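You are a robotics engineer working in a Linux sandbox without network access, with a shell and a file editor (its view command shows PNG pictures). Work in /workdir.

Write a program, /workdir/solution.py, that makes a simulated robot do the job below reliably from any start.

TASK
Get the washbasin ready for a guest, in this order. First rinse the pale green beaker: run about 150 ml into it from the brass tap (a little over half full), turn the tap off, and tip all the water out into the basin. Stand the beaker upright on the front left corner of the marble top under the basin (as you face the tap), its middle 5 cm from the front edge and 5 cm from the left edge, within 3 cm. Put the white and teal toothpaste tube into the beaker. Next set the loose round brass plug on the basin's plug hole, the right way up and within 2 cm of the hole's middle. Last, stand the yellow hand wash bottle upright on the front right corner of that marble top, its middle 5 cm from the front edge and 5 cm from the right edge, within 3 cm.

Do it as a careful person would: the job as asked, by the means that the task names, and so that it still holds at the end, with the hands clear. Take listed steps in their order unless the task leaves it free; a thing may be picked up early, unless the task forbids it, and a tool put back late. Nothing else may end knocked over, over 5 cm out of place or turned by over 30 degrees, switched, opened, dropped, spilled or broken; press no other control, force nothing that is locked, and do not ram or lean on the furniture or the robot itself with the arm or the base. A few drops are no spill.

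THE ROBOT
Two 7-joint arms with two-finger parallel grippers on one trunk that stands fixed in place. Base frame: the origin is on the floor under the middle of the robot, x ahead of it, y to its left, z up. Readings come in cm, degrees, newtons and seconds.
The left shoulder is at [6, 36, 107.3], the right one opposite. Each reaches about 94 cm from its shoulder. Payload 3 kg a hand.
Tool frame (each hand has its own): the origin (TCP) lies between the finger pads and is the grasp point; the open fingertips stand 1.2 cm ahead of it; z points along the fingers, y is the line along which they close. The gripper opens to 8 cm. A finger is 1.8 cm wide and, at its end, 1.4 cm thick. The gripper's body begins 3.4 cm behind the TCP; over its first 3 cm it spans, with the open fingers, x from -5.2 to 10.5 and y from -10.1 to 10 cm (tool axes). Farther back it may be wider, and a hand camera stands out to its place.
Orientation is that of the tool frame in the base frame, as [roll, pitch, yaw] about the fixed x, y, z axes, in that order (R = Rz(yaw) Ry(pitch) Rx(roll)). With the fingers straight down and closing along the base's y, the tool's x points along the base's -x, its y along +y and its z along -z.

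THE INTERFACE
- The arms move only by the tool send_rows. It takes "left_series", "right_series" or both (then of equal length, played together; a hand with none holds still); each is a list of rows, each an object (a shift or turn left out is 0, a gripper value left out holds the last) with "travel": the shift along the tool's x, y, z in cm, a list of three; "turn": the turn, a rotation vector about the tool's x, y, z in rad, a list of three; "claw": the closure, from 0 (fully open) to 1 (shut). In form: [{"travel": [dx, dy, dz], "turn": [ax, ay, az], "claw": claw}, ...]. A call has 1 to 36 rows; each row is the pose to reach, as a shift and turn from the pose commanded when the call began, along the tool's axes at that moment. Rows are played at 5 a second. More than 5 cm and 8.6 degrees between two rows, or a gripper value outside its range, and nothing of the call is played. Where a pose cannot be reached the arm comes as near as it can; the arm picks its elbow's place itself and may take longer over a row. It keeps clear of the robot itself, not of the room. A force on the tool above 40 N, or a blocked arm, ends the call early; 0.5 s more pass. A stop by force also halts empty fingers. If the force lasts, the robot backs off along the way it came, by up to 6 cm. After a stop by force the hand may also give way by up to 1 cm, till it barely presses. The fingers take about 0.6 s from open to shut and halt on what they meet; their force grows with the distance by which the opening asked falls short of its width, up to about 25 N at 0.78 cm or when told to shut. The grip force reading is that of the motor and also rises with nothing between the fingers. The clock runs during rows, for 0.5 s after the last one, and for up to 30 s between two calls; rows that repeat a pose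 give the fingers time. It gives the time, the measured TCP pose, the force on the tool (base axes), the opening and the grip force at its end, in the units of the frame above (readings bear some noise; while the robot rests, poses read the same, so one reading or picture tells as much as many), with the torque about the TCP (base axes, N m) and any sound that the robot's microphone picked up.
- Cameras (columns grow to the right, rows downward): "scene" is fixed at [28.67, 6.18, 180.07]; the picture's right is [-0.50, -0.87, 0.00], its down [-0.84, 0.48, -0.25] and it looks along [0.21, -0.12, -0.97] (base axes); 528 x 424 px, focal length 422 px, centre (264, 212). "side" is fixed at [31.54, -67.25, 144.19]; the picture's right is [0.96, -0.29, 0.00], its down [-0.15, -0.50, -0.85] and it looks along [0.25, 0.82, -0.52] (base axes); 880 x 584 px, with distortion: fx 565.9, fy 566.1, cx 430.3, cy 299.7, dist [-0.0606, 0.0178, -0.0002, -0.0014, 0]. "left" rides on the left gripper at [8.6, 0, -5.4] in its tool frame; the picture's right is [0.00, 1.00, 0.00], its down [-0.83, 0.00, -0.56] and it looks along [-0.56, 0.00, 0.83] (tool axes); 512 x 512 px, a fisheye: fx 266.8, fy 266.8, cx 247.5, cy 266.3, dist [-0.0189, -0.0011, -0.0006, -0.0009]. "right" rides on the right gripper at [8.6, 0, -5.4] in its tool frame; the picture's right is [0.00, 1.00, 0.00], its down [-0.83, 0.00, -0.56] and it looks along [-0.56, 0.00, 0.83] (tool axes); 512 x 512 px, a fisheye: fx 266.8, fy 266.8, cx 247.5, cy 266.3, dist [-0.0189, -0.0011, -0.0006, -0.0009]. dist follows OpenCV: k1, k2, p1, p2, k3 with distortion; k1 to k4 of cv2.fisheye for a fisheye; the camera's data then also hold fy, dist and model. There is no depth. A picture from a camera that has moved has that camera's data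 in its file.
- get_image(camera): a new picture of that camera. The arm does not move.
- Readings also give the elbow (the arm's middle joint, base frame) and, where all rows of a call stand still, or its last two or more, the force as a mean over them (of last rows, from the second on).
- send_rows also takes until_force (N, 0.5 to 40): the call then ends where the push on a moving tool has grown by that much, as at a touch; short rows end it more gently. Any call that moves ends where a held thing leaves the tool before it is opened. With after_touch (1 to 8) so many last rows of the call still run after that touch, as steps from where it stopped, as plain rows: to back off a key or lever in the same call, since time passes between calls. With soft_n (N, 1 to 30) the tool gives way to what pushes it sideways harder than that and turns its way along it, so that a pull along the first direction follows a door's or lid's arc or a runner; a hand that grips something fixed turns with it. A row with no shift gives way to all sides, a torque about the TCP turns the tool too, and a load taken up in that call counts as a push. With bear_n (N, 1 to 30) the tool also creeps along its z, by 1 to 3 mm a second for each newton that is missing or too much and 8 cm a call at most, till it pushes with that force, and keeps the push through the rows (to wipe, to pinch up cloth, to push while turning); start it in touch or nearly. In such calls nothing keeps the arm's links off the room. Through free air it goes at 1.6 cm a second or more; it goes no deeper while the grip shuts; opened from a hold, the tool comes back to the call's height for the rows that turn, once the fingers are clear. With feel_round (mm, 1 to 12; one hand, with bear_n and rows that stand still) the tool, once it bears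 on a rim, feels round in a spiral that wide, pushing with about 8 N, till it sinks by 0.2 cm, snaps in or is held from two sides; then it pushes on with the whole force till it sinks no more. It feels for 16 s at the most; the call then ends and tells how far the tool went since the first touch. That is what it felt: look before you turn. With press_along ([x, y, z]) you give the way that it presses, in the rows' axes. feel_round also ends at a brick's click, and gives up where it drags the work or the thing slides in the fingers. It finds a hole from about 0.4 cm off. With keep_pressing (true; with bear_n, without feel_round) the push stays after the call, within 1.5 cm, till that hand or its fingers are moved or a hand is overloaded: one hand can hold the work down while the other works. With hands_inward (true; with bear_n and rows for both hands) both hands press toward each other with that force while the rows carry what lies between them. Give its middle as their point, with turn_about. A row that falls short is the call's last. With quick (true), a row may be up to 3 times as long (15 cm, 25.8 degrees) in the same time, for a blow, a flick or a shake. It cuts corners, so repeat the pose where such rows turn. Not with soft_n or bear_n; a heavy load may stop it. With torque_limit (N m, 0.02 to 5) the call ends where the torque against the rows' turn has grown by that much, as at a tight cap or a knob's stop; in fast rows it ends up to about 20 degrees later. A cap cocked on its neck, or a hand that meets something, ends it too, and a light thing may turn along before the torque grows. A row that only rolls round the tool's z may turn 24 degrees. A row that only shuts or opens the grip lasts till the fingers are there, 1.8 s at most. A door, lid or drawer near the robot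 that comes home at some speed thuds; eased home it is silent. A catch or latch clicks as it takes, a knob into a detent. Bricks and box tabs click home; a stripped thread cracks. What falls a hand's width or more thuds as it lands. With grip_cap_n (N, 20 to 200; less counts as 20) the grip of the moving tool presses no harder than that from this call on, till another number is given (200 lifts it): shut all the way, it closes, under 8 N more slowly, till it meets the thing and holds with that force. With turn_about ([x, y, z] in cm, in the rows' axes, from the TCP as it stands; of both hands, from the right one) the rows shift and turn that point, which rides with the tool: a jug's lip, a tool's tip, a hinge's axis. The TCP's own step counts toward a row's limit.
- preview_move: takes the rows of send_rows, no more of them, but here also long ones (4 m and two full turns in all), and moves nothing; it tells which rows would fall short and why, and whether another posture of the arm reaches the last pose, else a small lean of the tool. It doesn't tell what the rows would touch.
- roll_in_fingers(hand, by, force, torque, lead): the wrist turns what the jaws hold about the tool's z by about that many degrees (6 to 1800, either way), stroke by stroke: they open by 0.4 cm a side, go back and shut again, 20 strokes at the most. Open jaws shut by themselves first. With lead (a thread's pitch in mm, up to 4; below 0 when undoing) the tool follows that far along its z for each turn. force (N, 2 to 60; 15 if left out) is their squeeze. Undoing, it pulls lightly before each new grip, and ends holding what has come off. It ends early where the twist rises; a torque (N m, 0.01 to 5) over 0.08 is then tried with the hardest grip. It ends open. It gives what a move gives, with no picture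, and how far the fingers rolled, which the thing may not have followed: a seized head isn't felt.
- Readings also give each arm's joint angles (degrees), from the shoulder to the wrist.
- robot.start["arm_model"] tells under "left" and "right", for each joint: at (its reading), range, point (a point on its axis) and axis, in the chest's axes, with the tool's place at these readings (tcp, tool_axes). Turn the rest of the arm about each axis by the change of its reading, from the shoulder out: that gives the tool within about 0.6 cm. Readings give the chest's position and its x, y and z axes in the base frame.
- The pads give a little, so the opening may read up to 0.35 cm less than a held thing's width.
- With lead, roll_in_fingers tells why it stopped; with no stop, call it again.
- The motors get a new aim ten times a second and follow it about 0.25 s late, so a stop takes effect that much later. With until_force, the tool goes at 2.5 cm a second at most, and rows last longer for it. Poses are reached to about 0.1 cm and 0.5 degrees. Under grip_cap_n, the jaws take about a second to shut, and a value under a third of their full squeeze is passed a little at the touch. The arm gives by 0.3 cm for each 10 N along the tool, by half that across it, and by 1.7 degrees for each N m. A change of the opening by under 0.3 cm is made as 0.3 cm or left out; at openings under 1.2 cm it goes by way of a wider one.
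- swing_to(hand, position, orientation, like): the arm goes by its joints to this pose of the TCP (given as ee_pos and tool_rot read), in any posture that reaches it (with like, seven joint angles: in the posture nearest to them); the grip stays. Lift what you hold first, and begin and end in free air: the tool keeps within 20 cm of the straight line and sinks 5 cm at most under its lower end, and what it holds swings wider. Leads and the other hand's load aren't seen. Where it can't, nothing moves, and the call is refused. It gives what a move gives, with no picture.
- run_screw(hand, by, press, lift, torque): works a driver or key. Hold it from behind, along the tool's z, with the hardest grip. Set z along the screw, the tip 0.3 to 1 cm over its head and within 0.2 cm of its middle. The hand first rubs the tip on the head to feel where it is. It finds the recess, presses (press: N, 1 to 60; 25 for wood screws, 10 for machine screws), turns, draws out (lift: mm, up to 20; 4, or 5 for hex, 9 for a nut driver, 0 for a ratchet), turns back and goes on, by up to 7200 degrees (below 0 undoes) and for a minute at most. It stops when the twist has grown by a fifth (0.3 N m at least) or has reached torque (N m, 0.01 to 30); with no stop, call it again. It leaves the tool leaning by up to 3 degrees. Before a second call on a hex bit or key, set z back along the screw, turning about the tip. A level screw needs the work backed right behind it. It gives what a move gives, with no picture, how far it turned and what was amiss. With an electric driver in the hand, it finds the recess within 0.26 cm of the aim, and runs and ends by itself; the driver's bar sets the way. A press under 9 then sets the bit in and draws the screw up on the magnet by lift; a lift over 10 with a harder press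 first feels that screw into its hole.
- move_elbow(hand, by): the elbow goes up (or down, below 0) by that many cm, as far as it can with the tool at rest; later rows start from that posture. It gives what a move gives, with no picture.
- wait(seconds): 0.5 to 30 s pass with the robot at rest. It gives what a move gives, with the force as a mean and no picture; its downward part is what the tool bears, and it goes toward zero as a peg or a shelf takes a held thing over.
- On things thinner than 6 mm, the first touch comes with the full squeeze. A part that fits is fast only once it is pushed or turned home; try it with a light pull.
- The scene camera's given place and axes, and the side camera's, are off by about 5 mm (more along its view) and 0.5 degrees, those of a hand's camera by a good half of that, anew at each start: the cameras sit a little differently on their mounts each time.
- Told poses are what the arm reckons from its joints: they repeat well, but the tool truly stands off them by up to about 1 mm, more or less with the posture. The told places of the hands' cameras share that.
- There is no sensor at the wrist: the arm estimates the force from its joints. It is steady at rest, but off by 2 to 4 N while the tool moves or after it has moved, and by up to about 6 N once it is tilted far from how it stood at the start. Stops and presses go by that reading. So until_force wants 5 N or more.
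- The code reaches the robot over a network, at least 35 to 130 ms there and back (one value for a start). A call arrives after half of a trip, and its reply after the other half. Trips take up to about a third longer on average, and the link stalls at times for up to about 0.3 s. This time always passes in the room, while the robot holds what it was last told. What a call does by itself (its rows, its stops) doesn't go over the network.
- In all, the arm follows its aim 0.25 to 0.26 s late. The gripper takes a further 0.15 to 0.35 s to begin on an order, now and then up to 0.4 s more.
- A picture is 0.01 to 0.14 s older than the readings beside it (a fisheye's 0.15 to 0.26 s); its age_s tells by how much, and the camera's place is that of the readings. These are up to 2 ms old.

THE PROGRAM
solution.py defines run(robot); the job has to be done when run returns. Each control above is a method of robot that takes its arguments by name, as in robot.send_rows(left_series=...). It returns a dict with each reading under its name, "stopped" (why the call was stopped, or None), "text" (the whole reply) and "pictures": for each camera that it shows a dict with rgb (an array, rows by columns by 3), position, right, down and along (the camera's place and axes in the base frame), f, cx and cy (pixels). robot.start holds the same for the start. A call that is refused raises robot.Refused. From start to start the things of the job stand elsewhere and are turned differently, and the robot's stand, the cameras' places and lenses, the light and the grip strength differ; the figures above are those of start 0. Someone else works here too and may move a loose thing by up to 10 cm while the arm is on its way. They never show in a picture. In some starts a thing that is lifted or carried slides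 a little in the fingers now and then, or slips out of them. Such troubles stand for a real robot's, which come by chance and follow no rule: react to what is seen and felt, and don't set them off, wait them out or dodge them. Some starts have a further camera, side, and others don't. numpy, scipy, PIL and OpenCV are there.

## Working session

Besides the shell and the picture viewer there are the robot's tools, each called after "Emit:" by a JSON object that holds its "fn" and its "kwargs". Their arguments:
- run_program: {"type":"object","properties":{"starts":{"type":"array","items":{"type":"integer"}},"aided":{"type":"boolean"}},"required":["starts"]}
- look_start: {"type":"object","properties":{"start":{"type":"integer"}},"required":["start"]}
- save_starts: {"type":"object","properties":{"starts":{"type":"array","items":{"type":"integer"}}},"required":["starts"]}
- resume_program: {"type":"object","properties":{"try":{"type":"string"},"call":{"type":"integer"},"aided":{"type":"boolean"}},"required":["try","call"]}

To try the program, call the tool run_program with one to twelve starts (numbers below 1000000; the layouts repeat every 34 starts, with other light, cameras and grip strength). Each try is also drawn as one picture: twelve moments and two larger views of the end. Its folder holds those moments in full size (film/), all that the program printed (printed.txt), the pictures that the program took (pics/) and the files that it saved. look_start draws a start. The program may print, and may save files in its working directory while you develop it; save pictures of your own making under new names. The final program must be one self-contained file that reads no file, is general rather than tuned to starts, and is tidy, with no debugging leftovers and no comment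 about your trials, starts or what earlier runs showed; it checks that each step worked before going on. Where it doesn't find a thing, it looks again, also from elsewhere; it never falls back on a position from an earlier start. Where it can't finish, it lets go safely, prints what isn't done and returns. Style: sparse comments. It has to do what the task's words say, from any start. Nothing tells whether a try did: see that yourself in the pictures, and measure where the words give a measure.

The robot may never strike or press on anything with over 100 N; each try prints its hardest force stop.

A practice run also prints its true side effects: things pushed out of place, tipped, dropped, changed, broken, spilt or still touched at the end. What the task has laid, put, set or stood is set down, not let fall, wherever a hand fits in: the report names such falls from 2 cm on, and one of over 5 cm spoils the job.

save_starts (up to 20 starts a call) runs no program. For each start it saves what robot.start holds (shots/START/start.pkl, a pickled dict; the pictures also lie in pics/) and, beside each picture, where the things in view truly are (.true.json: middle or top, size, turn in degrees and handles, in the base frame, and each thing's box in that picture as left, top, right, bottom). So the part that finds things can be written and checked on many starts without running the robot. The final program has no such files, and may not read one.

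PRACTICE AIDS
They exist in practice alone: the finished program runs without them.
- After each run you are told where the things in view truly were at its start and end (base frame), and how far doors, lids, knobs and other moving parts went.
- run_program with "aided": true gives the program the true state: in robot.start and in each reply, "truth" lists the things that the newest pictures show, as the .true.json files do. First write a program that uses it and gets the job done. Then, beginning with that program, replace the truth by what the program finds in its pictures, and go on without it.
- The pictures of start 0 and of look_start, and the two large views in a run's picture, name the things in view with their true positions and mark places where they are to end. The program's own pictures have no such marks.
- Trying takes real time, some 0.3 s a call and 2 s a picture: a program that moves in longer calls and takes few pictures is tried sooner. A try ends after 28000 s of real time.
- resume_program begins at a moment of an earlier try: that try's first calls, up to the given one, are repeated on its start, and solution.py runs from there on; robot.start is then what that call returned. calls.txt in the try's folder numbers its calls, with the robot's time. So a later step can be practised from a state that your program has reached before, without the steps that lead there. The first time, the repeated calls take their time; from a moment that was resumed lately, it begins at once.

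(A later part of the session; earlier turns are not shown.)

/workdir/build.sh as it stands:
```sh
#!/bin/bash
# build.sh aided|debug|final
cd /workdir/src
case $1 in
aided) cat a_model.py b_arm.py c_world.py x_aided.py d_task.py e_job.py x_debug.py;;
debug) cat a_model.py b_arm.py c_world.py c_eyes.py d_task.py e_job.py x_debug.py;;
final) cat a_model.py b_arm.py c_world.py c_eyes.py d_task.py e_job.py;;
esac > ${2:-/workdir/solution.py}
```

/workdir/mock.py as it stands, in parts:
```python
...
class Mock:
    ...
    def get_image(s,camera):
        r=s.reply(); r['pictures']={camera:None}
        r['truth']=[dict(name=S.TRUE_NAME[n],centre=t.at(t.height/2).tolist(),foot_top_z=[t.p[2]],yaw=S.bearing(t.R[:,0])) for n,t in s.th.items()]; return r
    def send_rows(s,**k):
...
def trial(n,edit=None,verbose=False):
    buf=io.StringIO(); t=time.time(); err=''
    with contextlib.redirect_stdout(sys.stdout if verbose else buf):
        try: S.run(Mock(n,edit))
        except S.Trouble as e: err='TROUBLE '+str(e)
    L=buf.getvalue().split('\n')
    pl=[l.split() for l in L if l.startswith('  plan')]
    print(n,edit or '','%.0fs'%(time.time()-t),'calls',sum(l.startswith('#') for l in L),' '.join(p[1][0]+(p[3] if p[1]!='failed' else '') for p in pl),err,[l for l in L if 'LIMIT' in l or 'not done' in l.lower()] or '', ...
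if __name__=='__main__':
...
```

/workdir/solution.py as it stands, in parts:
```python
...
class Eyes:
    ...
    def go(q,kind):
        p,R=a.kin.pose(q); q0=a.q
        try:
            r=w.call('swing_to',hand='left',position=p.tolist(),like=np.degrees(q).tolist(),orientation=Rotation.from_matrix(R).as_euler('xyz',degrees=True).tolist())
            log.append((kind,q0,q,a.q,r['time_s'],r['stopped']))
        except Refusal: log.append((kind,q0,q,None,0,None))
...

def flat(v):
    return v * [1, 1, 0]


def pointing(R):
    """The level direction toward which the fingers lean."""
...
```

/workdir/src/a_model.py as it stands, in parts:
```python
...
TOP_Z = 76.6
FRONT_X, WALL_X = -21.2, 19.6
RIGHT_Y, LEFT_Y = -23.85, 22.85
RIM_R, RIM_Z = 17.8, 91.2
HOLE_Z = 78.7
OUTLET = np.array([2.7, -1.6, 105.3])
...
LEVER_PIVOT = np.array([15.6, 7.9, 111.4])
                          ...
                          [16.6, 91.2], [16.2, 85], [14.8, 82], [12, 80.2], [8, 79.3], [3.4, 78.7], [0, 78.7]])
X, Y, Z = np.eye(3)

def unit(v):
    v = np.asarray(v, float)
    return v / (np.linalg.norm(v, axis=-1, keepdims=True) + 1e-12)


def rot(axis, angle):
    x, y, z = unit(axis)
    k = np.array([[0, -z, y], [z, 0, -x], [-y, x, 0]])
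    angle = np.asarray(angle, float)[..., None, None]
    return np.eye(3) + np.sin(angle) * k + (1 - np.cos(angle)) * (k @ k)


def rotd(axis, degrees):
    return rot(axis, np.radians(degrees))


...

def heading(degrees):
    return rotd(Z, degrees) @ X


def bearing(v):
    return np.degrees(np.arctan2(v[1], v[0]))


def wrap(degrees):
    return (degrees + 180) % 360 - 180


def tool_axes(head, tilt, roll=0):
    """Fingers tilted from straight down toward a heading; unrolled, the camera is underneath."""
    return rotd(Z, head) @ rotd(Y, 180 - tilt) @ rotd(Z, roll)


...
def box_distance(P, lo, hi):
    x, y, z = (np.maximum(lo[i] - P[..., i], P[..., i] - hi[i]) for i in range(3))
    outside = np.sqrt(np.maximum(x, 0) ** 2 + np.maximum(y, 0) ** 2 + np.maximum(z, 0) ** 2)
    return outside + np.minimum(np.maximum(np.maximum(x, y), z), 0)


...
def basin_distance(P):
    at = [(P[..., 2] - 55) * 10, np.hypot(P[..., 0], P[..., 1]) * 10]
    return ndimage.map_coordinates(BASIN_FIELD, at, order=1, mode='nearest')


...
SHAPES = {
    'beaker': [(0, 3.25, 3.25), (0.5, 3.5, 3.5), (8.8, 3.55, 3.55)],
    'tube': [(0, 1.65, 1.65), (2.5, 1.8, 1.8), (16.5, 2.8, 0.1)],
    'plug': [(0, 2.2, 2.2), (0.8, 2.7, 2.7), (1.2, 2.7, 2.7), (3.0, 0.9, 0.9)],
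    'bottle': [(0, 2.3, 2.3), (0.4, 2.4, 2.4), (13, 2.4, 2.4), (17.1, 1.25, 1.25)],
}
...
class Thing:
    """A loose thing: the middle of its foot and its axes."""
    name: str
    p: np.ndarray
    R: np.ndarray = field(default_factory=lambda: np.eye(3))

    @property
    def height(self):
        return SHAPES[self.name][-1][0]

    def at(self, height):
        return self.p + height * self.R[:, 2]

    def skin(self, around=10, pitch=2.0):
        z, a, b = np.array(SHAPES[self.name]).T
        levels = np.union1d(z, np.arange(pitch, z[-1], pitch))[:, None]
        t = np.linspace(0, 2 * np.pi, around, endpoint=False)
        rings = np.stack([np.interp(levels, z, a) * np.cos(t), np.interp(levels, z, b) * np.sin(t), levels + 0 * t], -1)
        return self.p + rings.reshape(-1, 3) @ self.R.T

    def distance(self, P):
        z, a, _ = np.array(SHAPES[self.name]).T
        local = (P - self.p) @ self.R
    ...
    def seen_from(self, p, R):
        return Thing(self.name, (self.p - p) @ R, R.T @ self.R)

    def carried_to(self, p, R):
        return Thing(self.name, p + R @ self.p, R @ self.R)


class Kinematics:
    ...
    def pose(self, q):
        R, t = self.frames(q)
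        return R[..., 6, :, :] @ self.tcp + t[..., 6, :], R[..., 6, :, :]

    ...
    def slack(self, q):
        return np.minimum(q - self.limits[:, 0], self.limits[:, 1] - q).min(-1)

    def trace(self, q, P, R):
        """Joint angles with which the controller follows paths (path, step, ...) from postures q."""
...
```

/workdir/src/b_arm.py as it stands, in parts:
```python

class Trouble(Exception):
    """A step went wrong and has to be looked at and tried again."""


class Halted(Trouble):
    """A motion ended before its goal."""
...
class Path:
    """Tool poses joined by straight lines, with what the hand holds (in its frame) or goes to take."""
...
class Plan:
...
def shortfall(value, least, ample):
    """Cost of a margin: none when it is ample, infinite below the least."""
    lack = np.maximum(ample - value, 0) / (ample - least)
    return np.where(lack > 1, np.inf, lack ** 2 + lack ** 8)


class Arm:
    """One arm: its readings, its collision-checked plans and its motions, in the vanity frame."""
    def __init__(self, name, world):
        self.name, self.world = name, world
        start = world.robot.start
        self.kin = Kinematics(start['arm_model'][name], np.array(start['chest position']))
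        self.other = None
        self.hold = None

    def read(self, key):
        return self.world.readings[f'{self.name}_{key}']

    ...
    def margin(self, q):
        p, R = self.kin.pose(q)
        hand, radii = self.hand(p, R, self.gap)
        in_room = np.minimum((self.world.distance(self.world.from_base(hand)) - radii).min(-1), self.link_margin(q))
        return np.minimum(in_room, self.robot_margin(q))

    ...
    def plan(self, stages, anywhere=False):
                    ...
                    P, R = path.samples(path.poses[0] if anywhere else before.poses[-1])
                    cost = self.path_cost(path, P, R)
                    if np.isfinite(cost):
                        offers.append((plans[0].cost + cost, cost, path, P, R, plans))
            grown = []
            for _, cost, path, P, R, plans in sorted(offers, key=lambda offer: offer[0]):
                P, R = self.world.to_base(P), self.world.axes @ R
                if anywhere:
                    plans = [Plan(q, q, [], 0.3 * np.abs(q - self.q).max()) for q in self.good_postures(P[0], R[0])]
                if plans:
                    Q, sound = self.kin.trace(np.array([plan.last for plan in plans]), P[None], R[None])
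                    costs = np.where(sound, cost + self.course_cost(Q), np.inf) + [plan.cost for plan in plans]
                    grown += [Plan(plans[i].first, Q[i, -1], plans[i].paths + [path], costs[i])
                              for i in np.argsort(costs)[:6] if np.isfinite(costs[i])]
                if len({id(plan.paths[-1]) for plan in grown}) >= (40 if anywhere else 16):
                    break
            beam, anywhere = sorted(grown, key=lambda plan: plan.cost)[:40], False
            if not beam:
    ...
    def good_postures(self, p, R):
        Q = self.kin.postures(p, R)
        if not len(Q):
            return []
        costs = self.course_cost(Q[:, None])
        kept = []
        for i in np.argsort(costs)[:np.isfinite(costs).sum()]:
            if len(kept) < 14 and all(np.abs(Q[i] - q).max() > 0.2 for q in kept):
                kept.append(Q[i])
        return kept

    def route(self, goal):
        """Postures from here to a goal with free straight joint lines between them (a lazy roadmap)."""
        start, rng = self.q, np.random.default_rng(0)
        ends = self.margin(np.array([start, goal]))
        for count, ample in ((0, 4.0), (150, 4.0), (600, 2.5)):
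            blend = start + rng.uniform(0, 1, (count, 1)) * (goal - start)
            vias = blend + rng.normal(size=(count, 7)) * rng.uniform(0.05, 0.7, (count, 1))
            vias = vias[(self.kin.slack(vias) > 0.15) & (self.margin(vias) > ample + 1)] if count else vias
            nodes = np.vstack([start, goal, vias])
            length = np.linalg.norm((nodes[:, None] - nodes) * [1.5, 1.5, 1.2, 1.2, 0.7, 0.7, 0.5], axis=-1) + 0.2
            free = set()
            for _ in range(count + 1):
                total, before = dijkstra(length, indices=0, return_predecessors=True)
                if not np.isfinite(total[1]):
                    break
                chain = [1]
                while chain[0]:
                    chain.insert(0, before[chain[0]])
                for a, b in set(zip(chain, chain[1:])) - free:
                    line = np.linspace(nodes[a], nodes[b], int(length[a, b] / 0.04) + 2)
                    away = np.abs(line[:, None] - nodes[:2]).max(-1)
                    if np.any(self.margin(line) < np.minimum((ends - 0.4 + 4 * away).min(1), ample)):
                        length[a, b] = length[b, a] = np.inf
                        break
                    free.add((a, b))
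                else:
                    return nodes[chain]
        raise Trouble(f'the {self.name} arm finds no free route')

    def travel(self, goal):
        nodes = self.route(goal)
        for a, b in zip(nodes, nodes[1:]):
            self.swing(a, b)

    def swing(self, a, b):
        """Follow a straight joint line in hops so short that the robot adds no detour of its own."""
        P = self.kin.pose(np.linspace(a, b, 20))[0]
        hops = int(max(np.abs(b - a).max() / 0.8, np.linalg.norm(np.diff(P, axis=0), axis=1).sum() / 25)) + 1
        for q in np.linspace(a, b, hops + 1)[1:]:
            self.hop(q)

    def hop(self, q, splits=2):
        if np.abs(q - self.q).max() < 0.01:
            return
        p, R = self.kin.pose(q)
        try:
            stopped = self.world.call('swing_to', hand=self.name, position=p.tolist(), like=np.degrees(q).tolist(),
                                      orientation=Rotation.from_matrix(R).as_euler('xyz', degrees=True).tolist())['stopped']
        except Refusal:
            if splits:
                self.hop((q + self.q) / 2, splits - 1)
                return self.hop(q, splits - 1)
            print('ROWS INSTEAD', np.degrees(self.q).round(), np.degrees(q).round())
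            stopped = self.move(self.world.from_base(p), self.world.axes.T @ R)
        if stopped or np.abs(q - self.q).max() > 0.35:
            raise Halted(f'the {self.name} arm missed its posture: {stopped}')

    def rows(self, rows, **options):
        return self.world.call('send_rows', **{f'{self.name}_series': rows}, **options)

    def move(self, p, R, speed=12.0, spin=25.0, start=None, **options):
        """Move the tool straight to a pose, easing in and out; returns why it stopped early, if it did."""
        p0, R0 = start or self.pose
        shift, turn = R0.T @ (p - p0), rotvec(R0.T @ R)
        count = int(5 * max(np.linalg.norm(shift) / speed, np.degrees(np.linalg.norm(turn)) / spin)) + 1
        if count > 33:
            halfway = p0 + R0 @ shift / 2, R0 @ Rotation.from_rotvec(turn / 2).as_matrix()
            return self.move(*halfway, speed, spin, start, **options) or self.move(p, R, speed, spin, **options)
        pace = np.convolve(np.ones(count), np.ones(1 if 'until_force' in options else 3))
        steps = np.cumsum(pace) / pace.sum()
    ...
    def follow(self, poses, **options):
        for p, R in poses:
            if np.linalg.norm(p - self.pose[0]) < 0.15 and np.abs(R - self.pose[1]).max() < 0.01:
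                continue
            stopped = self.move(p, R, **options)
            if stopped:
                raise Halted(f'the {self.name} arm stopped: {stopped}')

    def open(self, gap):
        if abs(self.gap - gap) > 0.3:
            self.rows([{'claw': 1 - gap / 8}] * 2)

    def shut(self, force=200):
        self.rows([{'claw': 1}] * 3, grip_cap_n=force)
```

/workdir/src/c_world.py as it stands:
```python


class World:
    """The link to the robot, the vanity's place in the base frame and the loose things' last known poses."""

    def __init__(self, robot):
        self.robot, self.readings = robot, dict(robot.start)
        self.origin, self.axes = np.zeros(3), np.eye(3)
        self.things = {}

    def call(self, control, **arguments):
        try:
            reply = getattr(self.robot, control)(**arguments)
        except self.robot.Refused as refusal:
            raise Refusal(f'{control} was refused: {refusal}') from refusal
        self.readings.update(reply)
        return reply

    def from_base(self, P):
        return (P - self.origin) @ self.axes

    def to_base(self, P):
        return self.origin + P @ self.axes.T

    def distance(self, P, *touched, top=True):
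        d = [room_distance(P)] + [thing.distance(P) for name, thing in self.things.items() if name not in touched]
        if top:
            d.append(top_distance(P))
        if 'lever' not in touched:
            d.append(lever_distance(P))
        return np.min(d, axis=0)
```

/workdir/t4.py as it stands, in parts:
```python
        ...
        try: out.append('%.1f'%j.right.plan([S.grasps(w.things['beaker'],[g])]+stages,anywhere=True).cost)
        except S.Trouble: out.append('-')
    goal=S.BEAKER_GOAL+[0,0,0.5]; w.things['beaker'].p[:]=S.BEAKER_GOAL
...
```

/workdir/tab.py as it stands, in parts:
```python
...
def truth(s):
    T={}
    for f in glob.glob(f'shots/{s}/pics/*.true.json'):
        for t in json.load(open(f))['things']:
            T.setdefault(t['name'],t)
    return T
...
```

```bash
cd /workdir; mkdir -p bak; cp -r src bak/src1; python3 - <<'E'
import re
p='src/b_arm.py'; s=open(p).read()
s=s.replace("""        self.hold = None

    def read""","""        self.hold = None
        self.shunned = []

    def read""")
s=s.replace("""                    plans = [Plan(q, q, [], 0.3 * np.abs(q - self.q).max()) for q in self.good_postures(P[0], R[0])]
""","""                    plans = [Plan(q, q, [], 0.3 * np.abs(q - self.q).max() + 6 * max(0, LEAST_LEAN - q[1]))
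                             for q in self.good_postures(P[0], R[0])]
""")
s=s.replace("""        kept = []
        for i in np.argsort(costs)[:np.isfinite(costs).sum()]:
            if len(kept) < 14 and all(np.abs(Q[i] - q).max() > 0.2 for q in kept):""","""        kept = []
        for i in np.argsort(costs)[:np.isfinite(costs).sum()]:
            if len(kept) < 14 and all(np.abs(Q[i] - q).max() > 0.2 for q in kept + self.shunned):""")
s=s.replace("""            vias = vias[(self.kin.slack(vias) > 0.15) & (self.margin(vias) > ample + 1)] if count else vias
""","""            if count:
                vias = vias[(self.kin.slack(vias) > 0.15) & (vias[:, 1] > LEAST_LEAN) & (self.margin(vias) > ample + 1)]
""")
a=s.index("    def travel(self, goal):"); b=s.index("    def rows(self")
s=s[:a]+'''    def travel(self, goal):
        """Go to a posture through free air, routing anew wherever the robot picks another posture on the way."""
        for _ in range(4):
            nodes = self.route(goal)
            if all(self.swing(a, b) for a, b in zip(nodes, nodes[1:])):
                return
            if np.abs(self.kin.pose(goal)[0] - self.kin.pose(self.q)[0]).max() < 0.5:
                return
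        self.shunned.append(goal)
        raise Halted(f'the {self.name} arm does not reach its posture')

    def swing(self, a, b):
        """Follow a straight joint line in hops so short that the robot adds no detour of its own."""
        P = self.kin.pose(np.linspace(a, b, 20))[0]
        hops = int(max(np.abs(b - a).max() / 0.6, np.linalg.norm(np.diff(P, axis=0), axis=1).sum() / 20)) + 1
        return all(self.hop(q) for q in np.linspace(a, b, hops + 1)[1:])

    def hop(self, q, splits=2):
        if np.abs(q - self.q).max() < 0.01:
            return True
        p, R = self.kin.pose(q)
        try:
            stopped = self.world.call('swing_to', hand=self.name, position=p.tolist(), like=np.degrees(q).tolist(),
                                      orientation=Rotation.from_matrix(R).as_euler('xyz', degrees=True).tolist())['stopped']
        except Refusal:
            if splits:
                return self.hop((q + self.q) / 2, splits - 1) and self.hop(q, splits - 1)
            stopped = self.move(self.world.from_base(p), self.world.axes.T @ R)
        if stopped:
            raise Halted(f'the {self.name} arm stopped: {stopped}')
        astray = self.q - q
        astray[[0, 2]] = astray[0] + astray[2] * np.cos(q[1]), astray[2] * np.sin(q[1])
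        return np.abs(astray).max() < 0.2

    def withdraw(self):
        """Draw the hand out of a tight place along the straight line that stays clearest."""
        p, R = self.pose
        outward = unit(p * [1, 1, 0])
        ways = unit([up * Z - back * R[:, 2] + out * outward
                     for up in (0, 1) for back in (0, 1) for out in (-0.5, 0, 0.5) if up or back])
        P = self.world.to_base(p + np.arange(1, 11)[:, None] * ways[:, None])
        Q, sound = self.kin.trace(np.tile(self.q, (len(ways), 1)), P, np.tile(self.world.axes @ R, (1, 10, 1, 1)))
        clear = np.minimum(self.margin(Q), 5).sum(1) - 100 * (~sound | (self.kin.slack(Q).min(1) < 0))
        self.move(p + 10 * ways[np.argmax(clear)], R, speed=2.5, until_force=12)

'''+s[b:]
a=s.index("    def open(self, gap):")
s=s[:a]+'''    def open(self, gap):
        if abs(self.gap - gap) > 0.3:
            self.rows([{'claw': 1 - gap / 8}] * 2)

    def shut(self, width, force=200):
        """Close the fingers on a thing of a known width, meeting it slowly."""
        gaps = np.arange(self.gap - 0.45, width - 0.4, -0.45)
        self.rows([{'claw': 1 - gap / 8} for gap in gaps] + [{'claw': 1}] * 3, grip_cap_n=force)
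'''
s=s.replace('''

class Trouble(Exception):''','''

LEAST_LEAN = np.radians(-52)  # of the upper arm; farther back, swing_to may pick other postures


class Trouble(Exception):''',1)
open(p,'w').write(s)

p='src/c_world.py'; s=open(p).read()
s=s.replace("""        if top:
""","""        if len(self.things) < len(SHAPES):
            d.append(box_distance(P, (FRONT_X, RIGHT_Y, TOP_Z), (WALL_X, LEFT_Y, TOP_Z + 17.5)))
        if top:
""")
open(p,'w').write(s)

p='src/a_model.py'; s=open(p).read()
s=s.replace("""def heading(degrees):""","""def flat(v):
    return v * [1, 1, 0]


def heading(degrees):""")
s=s.replace("""    def at(self, height):""","""    @property
    def radius(self):
        return max(ring[1] for ring in SHAPES[self.name])

    @property
    def lean(self):
        return np.degrees(np.arccos(np.clip(self.R[2, 2], -1, 1)))

    def at(self, height):""")
open(p,'w').write(s)
E
cat > src/d_task.py <<'E'


BEAKER_GOAL = np.array([FRONT_X + 5, LEFT_Y - 5, TOP_Z])
BOTTLE_GOAL = np.array([FRONT_X + 5, RIGHT_Y + 5, TOP_Z])
PLUG_GOAL = np.array([0, 0, HOLE_Z])
BEAKER_FLOOR = 0.5
CARRY_Z = RIM_Z + 2.5
SKIM = 1.5
OPENING = {'beaker': 8.0, 'tube': 4.5, 'plug': 4.5, 'bottle': 5.5}
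HELD_GAP = {'beaker': (6.4, 7.5), 'tube': (0.15, 2.2), 'plug': (0.8, 2.4), 'bottle': (1.8, 3.0)}

# Grips on upright things: the fingers' tilt from straight down, their height on the thing, a cost.
POURING_GRIPS = [(82, 5.5, 0), (72, 7.3, 1.5), (57, 7.6, 3), (50, 7.6, 3)]
GRIPS = {
    'beaker': [(0, 6.3, 0), (10, 6.7, 0), (20, 7.1, 0.5), (30, 7.4, 1), (40, 7.6, 1.5)],
    'tube': [(0, 13.7, 0), (12, 14.1, 0.3), (24, 14.5, 1)],
    'plug': [(20, 2.9, 0), (27, 2.95, 0), (34, 2.95, 0), (41, 2.95, 0)],
    'bottle': [(0, 15.9, 0), (15, 16.0, 0), (30, 16.2, 0.5), (42, 16.4, 1)],
}

# A stage takes the path before it and yields the paths that could follow; Arm.plan picks among them.


def pointing(R):
    """The level direction toward which the fingers lean."""
    return unit(flat(R[:, 2]) - 0.01 * flat(R[:, 0]))


def holding(hold, foot, R):
    """The tool pose with axes R that brings a held thing's foot to a place."""
    return foot - R @ hold.p, R


def vantages(target, used):
    """Stage: poses whose camera sees a place past the basin, from a direction not used yet."""
    def stage(_):
        for head in range(0, 360, 30):
            for tilt, roll in ((0, 0), (20, 0), (10, 180), (35, 180), (50, 180)):
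                R = tool_axes(head, tilt, roll)
                back = R @ unit([0.25, 0, -1])
                sight = target + np.outer(np.arange(2, 25), back)
                hidden = np.maximum(0, 2.5 - basin_distance(sight).min())
                cost = 2 * hidden + abs(back[2] - 0.85) * 6 + sum(8 * (back @ other > 0.9) for other in used)
                yield Path([(target + 35 * back - R @ CAMERA_MOUNT, R)], cost=cost)
    return stage


def grasps(thing, grips):
    """Stage: from a pose with a good view of an upright thing to the pose that grips it."""
    if thing.name == 'tube':
        heads = [(bearing(thing.R[:, 0]) + a + b, abs(b) / 15) for a in (0, 180) for b in (0, -15, 15)]
    else:
        heads = [(bearing(-thing.p) + a, 0) for a in range(-180, 180, 15)]

    def stage(_):
        for head, awry in heads:
            for tilt, height, cost in grips:
                R, ahead = tool_axes(head, tilt, 180 * (tilt > 65)), heading(head)
                p = thing.at(height)
                way = [p - 10 * R[:, 2], p - 4 * R[:, 2]]
                if tilt > 65 or thing.name == 'beaker' and tilt > 25:
                    p = p - ahead * min(tilt / 100, 0.6)
                    way = [p - 11 * ahead + 6 * Z, p - 5.5 * ahead + 1.5 * Z]
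                yield Path([(w, R) for w in way + [p]], OPENING[thing.name], None, thing.name, cost + awry, thing.seen_from(p, R))
    return stage


def carried(before, poses, cost=0.0, target=None):
    return Path(poses, np.mean(HELD_GAP[before.hold.name]), before.hold, target, cost, before.hold)


def turns(before, most=90):
    """Tool axes that keep the held thing upright, each with its turn about the vertical."""
    R = before.poses[-1][1]
    axis = R @ before.hold.R[:, 2]
    upright = rot(np.cross(axis, Z), np.arccos(np.clip(axis[2], -1, 1))) @ R
    return [(angle, rotd(Z, angle) @ upright) for angle in np.arange(-most, most + 1, 15)]


def corner(thing):
    """The roomiest place of the marble top on a thing's side, from which it can rise past the rim."""
    return unit([FRONT_X, LEFT_Y if thing.p[1] > 0 else RIGHT_Y, 0]) * (RIM_R + 1.2 + thing.radius) + TOP_Z * Z


def skims(before, goal):
    """Ways to carry the held thing low over the top and around the basin to above a goal, with their costs."""
    p, R0 = before.poses[-1]
    thing = before.hold.carried_to(p, R0)
    span, least = wrap(bearing(goal) - bearing(thing.p)), RIM_R + 1.0 + thing.radius
    for angle, R in turns(before, 90 if abs(span) > 8 else 30):
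        poses = [(p + max(0, TOP_Z + SKIM - thing.p[2]) * Z, R0)]
        for t in np.linspace(0, 1, int(abs(span) / 15) + 2)[1:]:
            at = flat(thing.p + t * (goal - thing.p))
            at = unit(at) * max(np.linalg.norm(at), least) + (TOP_Z + SKIM) * Z
            poses.append(holding(before.hold, at, rotd(Z, angle * (t - 1)) @ R))
        yield poses, abs(angle) / 90


def raising(before):
    """Stage: raise the held thing above the rim, if possible where the top lies under it on all sides."""
    p, R = before.poses[-1]
    thing = before.hold.carried_to(p, R)
    reach, rise = np.hypot(*thing.p[:2]), max(0, CARRY_Z - thing.p[2]) * Z
    if reach < RIM_R or thing.p[2] > RIM_Z:
        yield carried(before, [(p + rise, R)])
        return
    outward = unit(flat(thing.p)) * np.clip(RIM_R + 1.2 + thing.radius - reach, 0, 3.5)
    yield carried(before, [(p + 0.8 * Z + 0.3 * outward, R), (p + SKIM * Z + outward, R), (p + rise + outward, R)], 5)
    for poses, cost in skims(before, corner(thing)):
        yield carried(before, poses + [(poses[-1][0] + (CARRY_Z - TOP_Z - SKIM) * Z, poses[-1][1])], cost)


def along_top(goal):
    """Stage: carry a thing low over the top and stand it at a goal."""
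    def stage(before):
        for poses, cost in skims(before, goal):
            yield carried(before, poses + [holding(before.hold, goal, poses[-1][1])], cost)
    return stage


def over_basin(goal, into=None):
    """Stage: carry a raised thing over the basin and lower it at a goal."""
    def stage(before):
        foot = before.hold.carried_to(*before.poses[-1]).p
        middle = flat(foot + goal) / 2
        middle *= min(1, 9 / np.linalg.norm(middle))
        above = flat(goal) if into else unit(flat(goal)) * max(np.hypot(*goal[:2]), RIM_R + 1.2 + before.hold.radius)
        for angle, R in turns(before, 120):
            poses = [holding(before.hold, middle + CARRY_Z * Z, rotd(Z, -angle / 2) @ R),
                     holding(before.hold, above + CARRY_Z * Z, R),
                     holding(before.hold, flat(goal) + (goal[2] + (11 if into else 3)) * Z, R), holding(before.hold, goal, R)]
            yield carried(before, poses, abs(angle) / 90, into)
    return stage


def onto_hole(before):
    """Stage: bring the raised plug to the plug hole, the hand no more tilted than the bowl allows."""
    for angle, upright in turns(before):
        ahead, tilt = pointing(upright), np.degrees(np.arccos(-upright[2, 2]))
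        for lean in {0, min(0, 25 - tilt), np.clip(22 - tilt, -15, 15)}:
            R = rotd(upright[:, 1], -lean) @ upright
            goal = PLUG_GOAL + 2.2 * np.sin(np.radians(abs(lean))) * Z
            feet = [CARRY_Z * Z - 6 * ahead, goal + 4 * Z - ahead, goal + 2.5 * Z, goal]
            yield carried(before, [holding(before.hold, f, R) for f in feet], abs(angle) / 90 + abs(lean) / 10)


def under_tap(before):
    """Stage: hold the raised beaker under the outlet, from the side away from the lever."""
    for angle, R in turns(before, 135):
        ahead = pointing(R)
        if -10 <= bearing(ahead) <= 80:
            at = flat(OUTLET) - 0.6 * ahead
            for fall in (3, 6):
                feet = [at - 7 * ahead + CARRY_Z * Z, at + (OUTLET[2] - fall - before.hold.height) * Z]
                yield carried(before, [holding(before.hold, f, R) for f in feet], abs(bearing(ahead) - 45) / 45)


def tipping(before):
    """Stage: tip the beaker sideways about its lip over the middle of the bowl, and right it again."""
    for angle, R in turns(before, 45)[::2]:
        ahead = pointing(R)
        for side in (-70, 70):
            way = rotd(Z, side) @ ahead
            lip = before.hold.at(before.hold.height) + 3.5 * R.T @ way
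            for height in (98, 102, 106):
                poses = []
                for tip in (0, 30, 55, 75, 95, 118):
                    tipped = rotd(np.cross(Z, way), tip) @ R
                    poses.append((np.array([-4, -1, height]) + way * 1.5 - 2 * ahead - tipped @ lip, tipped))
                yield carried(before, poses + poses[-2::-1], abs(angle) / 60 + (height - 98) / 4)


def letting_go(before):
    """Stage: draw the open hand back from what it has set down."""
    p, R = before.poses[-1]
    name = before.hold.name
    backs = [-5.5 * R[:, 2]] if name != 'beaker' else [6 * unit(Z - pointing(R)), 6 * Z]
    for back in backs:
        yield Path([(p + back, R), (p + 2 * back, R)], OPENING[name], target=name)


def on_lever(angle, p, R):
    turn = rotd(Y, angle)
    return LEVER_PIVOT + turn @ (p - LEVER_PIVOT), turn @ R


def lever_grasps(_):
    """Stage: pinch the lever's end from the left and pull it."""
    p = LEVER_PIVOT - 6.7 * Z
    for head in (-20, -28, -36):
        for tilt in (68, 75, 82):
            R = tool_axes(head, tilt)
            poses = [(p - 11 * R[:, 2], R), (p - 3 * R[:, 2], R), (p, R), on_lever(16, p, R)]
            yield Path(poses, 3.5, target='lever')
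E
sed -i 's/^X, Y, Z = np.eye(3)/CAMERA_MOUNT = np.array([8.6, 0, -5.4])\nX, Y, Z = np.eye(3)/' src/a_model.py
cat > src/e_job.py <<'E'


WATER_ML = 150
ML_PER_N = 1000 / 9.81
EASY_PLAN = 10
SIGHTS = [(-5, -20.5, 80), (-16, 10, 80), (-8, 19.5, 80), (9, -20.5, 80), (0, 0, 84), (-19.5, 0, 80), (9, 19.5, 80)]


class Job:
    def __init__(self, robot):
        self.world = World(robot)
        self.left, self.right = Arm('left', self.world), Arm('right', self.world)
        self.left.other, self.right.other = self.right, self.left
        self.eyes = Eyes(self.world, self.left, self.right)
        self.things = self.world.things
        self.water = 0.0
        self.rinsed = False

    def park(self, arm):
        """Fold an arm away from the washbasin."""
        postures = np.radians([(a, b, 0, d, 0, 95, 0) for a in range(-120, 121, 15) for b in (-35, -50) for d in (130, 145, 158)])
        links = arm.kin.links(postures)[0]
        spots = self.world.from_base(np.concatenate([links, arm.kin.pose(postures)[0][:, None]], 1))
        apart = np.minimum(np.linalg.norm(spots[..., :2] - (-10, 0), axis=-1).min(1), 48)
        cost = 2 * shortfall(arm.margin(postures), 2, 10) + (48 - apart) / 6 + np.abs(postures - arm.q)[:, :2].sum(1) / 2
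        if np.abs(postures - arm.q).max(1).min() > 0.2:
            arm.travel(postures[np.argmin(cost)])

    def choose(self, stages, arms, easy=EASY_PLAN):
        """The first arm that has an easy plan, else the one with the best; the other arm is parked."""
        offers = []
        for arm in arms:
            self.park(arm.other)
            try:
                offers.append((arm, arm.plan(stages, anywhere=True)))
            except Trouble:
                continue
            if offers[-1][1].cost < easy:
                break
        if not offers:
            raise Trouble('no arm finds a free way')
        return min(offers, key=lambda offer: offer[1].cost)

    def look_at(self, place, arms, used):
        arm, plan = self.choose([vantages(np.array(place, float), used)], arms)
        arm.travel(plan.first)
        used.append(arm.pose[1] @ unit([0.25, 0, -1]))
        return self.eyes.snap(arm.name)

    def survey(self):
        """Find the washbasin, then measure it and the hands' cameras from closer by."""
        self.eyes.locate()
        self.park(self.left)
        self.park(self.right)
        views, used = self.eyes.overview(), []
        for place, arm in zip(SIGHTS, (self.right, self.right, self.left)):
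            views.append(self.look_at(place, [arm, arm.other], used))
        self.eyes.calibrate(views)
        self.eyes.search(views)

    def find_missing(self):
        """Look from one place after another until every loose thing is found."""
        views, used = [], []
        for place in SIGHTS * 2:
            if len(self.things) == len(SHAPES):
                return
            arms = [self.right, self.left] if place[1] < 15 else [self.left, self.right]
            views = views[-3:] + [self.look_at(place, arms, used)] + self.eyes.overview()[:1]
            self.eyes.search(views)
        if len(self.things) < len(SHAPES):
            raise Trouble('not found: ' + ', '.join(set(SHAPES) - set(self.things)))

    def pick(self, name, grips, stages, arms):
        """Take a thing, looking at it again from close by before the fingers go in."""
        for arm in arms:
            if arm.hold and arm.hold.name == name:
                return arm
        for _ in range(3):
            thing = self.things[name]
            arm, plan = self.choose([grasps(thing, grips)] + stages, arms)
            arm.open(OPENING[name])
            arm.travel(plan.first)
            seen = self.eyes.confirm(arm, name)
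            if offset(seen, thing) < 1.0:
                break
        else:
            raise Trouble(f'the {name} does not stay in its place')
        path = plan.paths[0]
        view, near, grip = path.poses = [(p + seen.at(path.hold.height) - thing.at(path.hold.height), R) for p, R in path.poses]
        try:
            arm.plan([lambda _: [path]] + stages)
        except Trouble:
            arm.shunned.append(plan.first)
            raise
        arm.follow([near], speed=6)
        if offset(self.eyes.confirm(arm, name), seen) > 0.7:
            arm.follow([view], speed=6)
            raise Trouble(f'the {name} has been moved')
        arm.follow([grip], speed=2.5, until_force=7)
        arm.shut(HELD_GAP[name][1])
        arm.hold = seen.seen_from(*arm.pose)
        self.check_grip(arm)
        self.eyes.in_hand(arm)
        return arm

    def check_grip(self, arm):
        name = arm.hold.name
        if not HELD_GAP[name][0] < arm.gap < HELD_GAP[name][1]:
            arm.hold = None
            self.things.pop(name, None)
            raise Trouble(f'the {name} is not in the fingers')

    def carry(self, arm, stages, count):
        """Play the first stages of a plan, checking the grip and planning anew after each."""
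        for i in range(count):
            arm.follow(arm.plan(stages[i:]).paths[0].poses, speed=4 if stages[i] is raising else 7)
            self.check_grip(arm)
            self.eyes.in_hand(arm)

    def set_down(self, arm, stage):
        """Carry the held thing to where a stage ends, lower it until it stands and let go."""
        name = arm.hold.name
        path, away = arm.plan([stage, letting_go]).paths
        arm.follow(path.poses[:-1], speed=5)
        self.check_grip(arm)
        self.eyes.in_hand(arm)
        p, R = path.poses[-1]
        touched = None
        for _ in range(6):
            height = arm.pose[0][2] - p[2]
            if height < 0.15 or touched is not None and touched - height < 0.25:
                break
            goal, speed = (1.5, 2.5) if height > 1.9 and touched is None else (-0.3, 1.0)
            touched = height if touched is not None else None
            if arm.move(p + goal * Z, R, speed=speed, until_force=6) and touched is None:
                touched = np.inf
            self.check_grip(arm)
        if height > 2.5:
            arm.move(arm.pose[0] + 3 * Z, R, speed=4)
            raise Trouble(f'the {name} met something on its way down')
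        shift = arm.pose[0] - p
        self.things[name] = path.hold.carried_to(p, R)
        arm.open(OPENING[name])
        arm.hold = None
        arm.follow([(away.poses[0][0] + shift, R)], speed=4)
        arm.follow([(away.poses[1][0] + shift, R)])
        self.eyes.confirm(arm, name)

    def weigh(self, seconds=0.5):
        """The time and the load on the beaker's hand, in ml of water above an unknown offset."""
        reply = self.world.call('wait', seconds=seconds)
        return reply['time_s'] - seconds / 2, -reply['right_mean force'][2] * ML_PER_N

    def flow(self, weights):
        return theilslopes(*np.array(weights).T[::-1])[0]

    def fill(self):
        """Pull the lever, time the flow by the beaker's gain in weight and shut the tap again."""
        arm = self.left
        plan = arm.plan([lever_grasps], anywhere=True)
        arm.open(3.5)
        arm.travel(plan.first)
        shift = self.eyes.lever(arm)
        view, near, grip = [(p + shift, R) for p, R in plan.paths[0].poses[:3]]

        def lever_at(angle):
            p, R = on_lever(angle, grip[0] - shift, grip[1])
            return p + shift, R

        arm.follow([near], speed=8)
        arm.follow([grip], speed=2.5, until_force=7)
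        arm.shut(1.2, force=20)
        if not 0.7 < arm.gap < 1.6:
            raise Trouble('the lever is not in the fingers')
        self.check_grip(self.right)
        try:
            arm.move(*lever_at(11), speed=3, start=grip)
            began = self.world.readings['time_s']
            weights = [self.weigh() for _ in range(3)]
            while True:
                rate = self.flow(weights)
                left = began + (WATER_ML - self.water) / max(rate, 1e-3) - 1.5 - self.world.readings['time_s']
                if left < 1.7 or rate < 3 or self.right.gap < HELD_GAP['beaker'][0]:
                    break
                weights.append(self.weigh())
            time.sleep(np.clip(left, 0, 1.7) * (rate >= 3))
        finally:
            arm.move(*lever_at(-4.5), speed=3, start=lever_at(11))
        self.water += max(rate, 0) * (self.world.readings['time_s'] - began - 0.3)
        print('FILLED %.1f %.0f' % (rate, self.water))
        if self.flow([self.weigh() for _ in range(4)]) > 3:
            arm.move(*lever_at(-9), speed=2, until_force=20)
        arm.move(*lever_at(-1.5), start=lever_at(-4.5))
        arm.open(3.5)
        arm.follow([near, view], speed=6)
        self.park(arm)
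        if self.water < 0.85 * WATER_ML:
            raise Trouble('too little water ran into the beaker')

    def pour(self, stages):
        arm = self.right
        poses = arm.plan(stages).paths[0].poses
        arm.follow(poses[:2], speed=5, spin=20)
        arm.follow(poses[2:6], speed=4, spin=10)
        self.weigh(3)
        self.check_grip(arm)
        self.water, self.rinsed = 0.0, True
        arm.follow(poses[6:], speed=7)
        self.eyes.in_hand(arm)

    def rinse(self):
        arm, beaker = self.right, self.things['beaker']
        stages = [raising, under_tap, tipping, over_basin(BEAKER_GOAL), letting_go]
        if not arm.hold and np.linalg.norm(beaker.p - corner(beaker)) > 1.5:
            try:
                direct = self.choose([grasps(beaker, POURING_GRIPS)] + stages, [arm])[1].cost
            except Trouble:
                direct = np.inf
            if direct > 16:
                self.move_along_top('beaker', corner(beaker), [self.left, self.right])
        self.pick('beaker', POURING_GRIPS, stages, [arm])
        if self.water < 0.85 * WATER_ML:
            self.carry(arm, stages, 2)
            self.fill()
        self.pour(stages[2:])

    def move_along_top(self, name, goal, arms):
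        stage = along_top(goal)
        self.set_down(self.pick(name, GRIPS[name], [stage, letting_go], arms), stage)

    def move_over_rim(self, name, stage):
        stages = [raising, stage, letting_go]
        arm = self.pick(name, GRIPS[name], stages, [self.right, self.left])
        self.carry(arm, stages, 1)
        self.set_down(arm, stage)

    def stand_beaker(self):
        if self.right.hold:
            self.set_down(self.right, over_basin(BEAKER_GOAL))
        else:
            self.move_along_top('beaker', BEAKER_GOAL, [self.left, self.right])

    def put_tube(self):
        self.move_over_rim('tube', over_basin(self.things['beaker'].at(BEAKER_FLOOR), 'beaker'))

    def set_plug(self):
        self.move_over_rim('plug', onto_hole)

    def stand_bottle(self):
        self.move_along_top('bottle', BOTTLE_GOAL, [self.right, self.left])

    def stands(self, name, goal, within, lean=8):
        thing = self.things.get(name)
        held = any(arm.hold and arm.hold.name == name for arm in (self.left, self.right))
        return bool(thing) and not held and thing.lean < lean and np.linalg.norm(thing.p - goal) < within

    def steps_left(self):
        beaker = self.things.get('beaker')
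        steps = [('rinse the beaker', self.rinse, self.rinsed),
                 ('stand the beaker on the front left corner', self.stand_beaker, self.stands('beaker', BEAKER_GOAL, 2)),
                 ('put the tube into the beaker', self.put_tube, beaker and self.stands('tube', beaker.p, 3, 35)),
                 ('set the plug on the plug hole', self.set_plug, self.stands('plug', PLUG_GOAL, 1.4, 20)),
                 ('stand the bottle on the front right corner', self.stand_bottle, self.stands('bottle', BOTTLE_GOAL, 2))]
        return [(words, action) for words, action, done in steps if not done]

    def recover(self):
        """After a trouble: notice what has left the fingers and bring empty hands into free air."""
        for arm in (self.left, self.right):
            try:
                if arm.hold:
                    self.check_grip(arm)
            except Trouble as trouble:
                print(trouble)
            if not arm.hold and arm.margin(arm.q) < 2:
                self.eyes.snap(arm.name)
                arm.open(max(arm.gap, 4.5))
                arm.withdraw()
                self.eyes.snap(arm.name)

    def run(self):
        self.survey()
        troubles = 0
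        while troubles < 4:
            try:
                self.find_missing()
                steps = self.steps_left()
                if not steps:
                    break
                steps[0][1]()
            except Trouble as trouble:
                print('Trouble:', trouble)
                troubles += 1
                self.recover()
        for arm in (self.left, self.right):
            self.park(arm)
        self.eyes.overview()
        for words, _ in self.steps_left():
            print('Not done:', words)


def offset(a, b):
    return max(np.linalg.norm(a.at(h) - b.at(h)) for h in (0, a.height))


def run(robot):
    Job(robot).run()
E
cat > src/x_aided.py <<'E'


TRUE_NAME = {'beaker': 'rinsing beaker', 'tube': 'toothpaste tube', 'plug': 'basin plug', 'bottle': 'hand wash bottle', 'lever': 'tap lever'}
class Eyes:
    def __init__(self, world, left, right): self.world, self.arms, self.T = world, (left, right), {}
    def take(self, truth):
        self.T = {t['name']: t for t in (truth['things'] if isinstance(truth, dict) else truth)}
    def true(self, n):
        t = self.T.get(TRUE_NAME[n])
        if not t or (t.get('tilt') or 0) > 30 or t['centre'][2] < 70: return None
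        c = self.world.from_base(np.array(t['centre'])); c[2] = t['foot_top_z'][0]
        if n == 'tube' and c[1] > 10: c = self.world.things['beaker'].at(0.5)
        return Thing(n, c, self.world.axes.T @ rotd(Z, t['yaw']))
    def locate(self):
        self.take(self.world.robot.start['truth'])
        self.world.origin = flat(np.array(self.T['basin']['centre'])); self.world.axes = rotd(Z, self.T['basin']['yaw'])
    def snap(self, camera):
        self.take(self.world.call('get_image', camera=camera)['truth']); return self.T
    def overview(self):
        return [self.snap(c) for c in ('scene', 'side') if c in self.world.robot.start['pictures']]
    def calibrate(self, views): pass
    def search(self, views):
        for self.T in views:
            for n in SHAPES:
                if n not in self.world.things and self.true(n): self.world.things[n] = self.true(n)
    def confirm(self, arm, name):
        self.snap(arm.name)
        t = self.T.get(TRUE_NAME[name], {})
        print('   true', name, self.world.from_base(np.array(t['centre'])).round(2) if t else None, t.get('tilt'))
        if t:
            seen = self.true(name)
            if not seen:
                self.world.things.pop(name); raise Trouble(f'the {name} is not where it was')
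            self.world.things[name] = seen
        return self.world.things[name]
    def lever(self, arm):
        self.snap(arm.name); return np.zeros(3)
    def in_hand(self, arm):
        self.snap(arm.name); h = arm.hold
        t = self.T.get(TRUE_NAME[h.name], {})
        if t:
            now = h.carried_to(*arm.pose); mid = now.at({'bottle': 8.4}.get(h.name, h.height / 2))
            d = (self.world.from_base(np.array(t['centre'])) - mid)
            print('SLID' if np.linalg.norm(d) > 0.5 or abs(t['tilt'] - now.lean) > 3 else '   held', h.name, d.round(1), t['tilt'], round(now.lean))
E
python3 - <<'E'
p='/workdir/mock.py'; s=open(p).read()
s=s.replace("foot_top_z=[t.p[2]],yaw=S.bearing(t.R[:,0]))","foot_top_z=[t.p[2]],yaw=S.bearing(t.R[:,0]),tilt=round(t.lean))")
s=s.replace("if 'LIMIT' in l or","if 'LIMIT' in l or 'Trouble' in l or")
open(p,'w').write(s)
E
python3 mock.py 1 -v | cut -c1-200 | grep -v '^#' | head -70
```

```text
  plan right cost 0.41 t 0.4 [(30, 20, 0.1)]
  plan right cost 0.82 t 0.4 [(-30, 20, 0.1)]
  plan left cost 0.63 t 0.4 [(-120, 20, 0.1)]
  plan right cost 35.29 t 6.9 [(-15, 50, 3.0), (0, 50, 0.2), (0, 50, 1.0), (-15, 50, 1.2), (0, 50, 0.2), (0, 50, 0.0)]
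  plan left cost 2.18 t 0.9 [(-75, 30, 1.0), (-75, 30, 0.0), (-75, 30, 0.0)]
   true beaker [-10.9  18.8  81. ] 0
  plan left cost 1.51 t 0.2 [(-75, 30, 1.0), (-75, 30, 0.0), (-75, 30, 0.0)]
   true beaker [-10.9  18.8  81. ] 0
   held beaker [ 0. -0.  0.] 0 0
  plan left cost 0.45 t 0.2 [(-75, 30, 0.0), (-75, 30, 0.0)]
   held beaker [ 0. -0.  0.] 0 0
   true beaker [-15.34  16.53  80.7 ] 0
  plan right cost 8.35 t 5.6 [(-167, 82, 0.0), (178, 82, 0.2), (-167, 82, 0.7), (178, 82, 1.2), (-167, 82, 0.2), (-167, 82, 0.0)]
   true beaker [-15.34  16.53  80.7 ] 0
  plan right cost 7.79 t 4.8 [(-167, 82, 0.0), (178, 82, 0.2), (-167, 82, 0.7), (178, 82, 1.2), (-167, 82, 0.2), (-167, 82, 0.0)]
   true beaker [-15.34  16.53  80.7 ] 0
   held beaker [-0. -0. -0.] 0 0
  plan right cost 5.60 t 5.1 [(178, 82, 0.2), (-167, 82, 0.7), (178, 82, 1.2), (-167, 82, 0.2), (-167, 82, 0.0)]
   held beaker [-0.  0. -0.] 0 0
  plan right cost 3.42 t 2.7 [(-167, 82, 0.7), (178, 82, 1.2), (-167, 82, 0.2), (-167, 82, 0.0)]
   held beaker [-0.  0. -0.] 0 0
  plan left cost 2.80 t 0.2 [(-35, 62, 0.0)]
FILLED 13.3 129
  plan right cost 2.56 t 1.7 [(178, 82, 1.2), (-167, 82, 0.2), (-167, 82, 0.0)]
   held beaker [-0.  0. -0.] 0 0
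  plan right cost 0.73 t 0.3 [(-167, 82, 0.2), (-167, 82, 0.0)]
   held beaker [-0.  0. -0.] 0 0
   true beaker [-16.2   17.85  80.7 ] 0
  plan right cost 0.78 t 1.9 [(0, 0, 0.0), (0, 0, 0.0), (0, 0, 0.0), (0, 0, 0.0)]
   true tube [-16.4  -19.4   84.85] 0
  plan right cost 0.29 t 0.9 [(0, 0, 0.0), (0, 0, 0.0), (0, 0, 0.0), (0, 0, 0.0)]
   true tube [-16.4  -19.4   84.85] 0
   held tube [ 0. -0.  0.] 0 0
  plan right cost 0.27 t 0.8 [(0, 0, 0.0), (0, 0, 0.0), (0, 0, 0.0)]
   held tube [ 0. -0.  0.] 0 0
  plan right cost 0.16 t 0.4 [(0, 0, 0.0), (0, 0, 0.0)]
   held tube [-0.  0.  0.] 0 0
   true tube [-16.2   17.85  84.75] 0
  plan right cost 5.98 t 2.6 [(58, 34, 0.0), (58, 34, 0.0), (43, 22, 1.4), (43, 22, 0.0)]
   true plug [ -6.4 -20.4  78.1] 0
  plan right cost 5.10 t 1.0 [(58, 34, 0.0), (58, 34, 0.0), (43, 22, 1.4), (43, 22, 0.0)]
   true plug [ -6.4 -20.4  78.1] 0
   held plug [0. 0. 0.] 0 0
  plan right cost 5.05 t 1.0 [(58, 34, 0.0), (43, 22, 1.4), (43, 22, 0.0)]
   held plug [0. 0. 0.] 0 0
  plan right cost 4.94 t 0.5 [(43, 22, 1.4), (43, 22, 0.0)]
   held plug [0. 0. 0.] 12 12
   true plug [ 0.23  0.21 80.32] 12
  plan right cost 2.55 t 1.1 [(-9, 15, 0.0), (-24, 15, 0.2), (-24, 15, 0.0)]
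   true bottle [ 13.2  -18.5   85.15] 0
  plan right cost 2.05 t 0.3 [(-9, 15, 0.0), (-24, 15, 0.2), (-24, 15, 0.0)]
   true bottle [ 13.2  -18.5   85.15] 0
   held bottle [ 0.  -0.   0.2] 0 0
  plan right cost 1.02 t 0.3 [(-24, 15, 0.2), (-24, 15, 0.0)]
   held bottle [-0.  -0.   0.2] 0 0
   true bottle [-16.2  -18.85  84.85] 0
1  42s calls 0   
```

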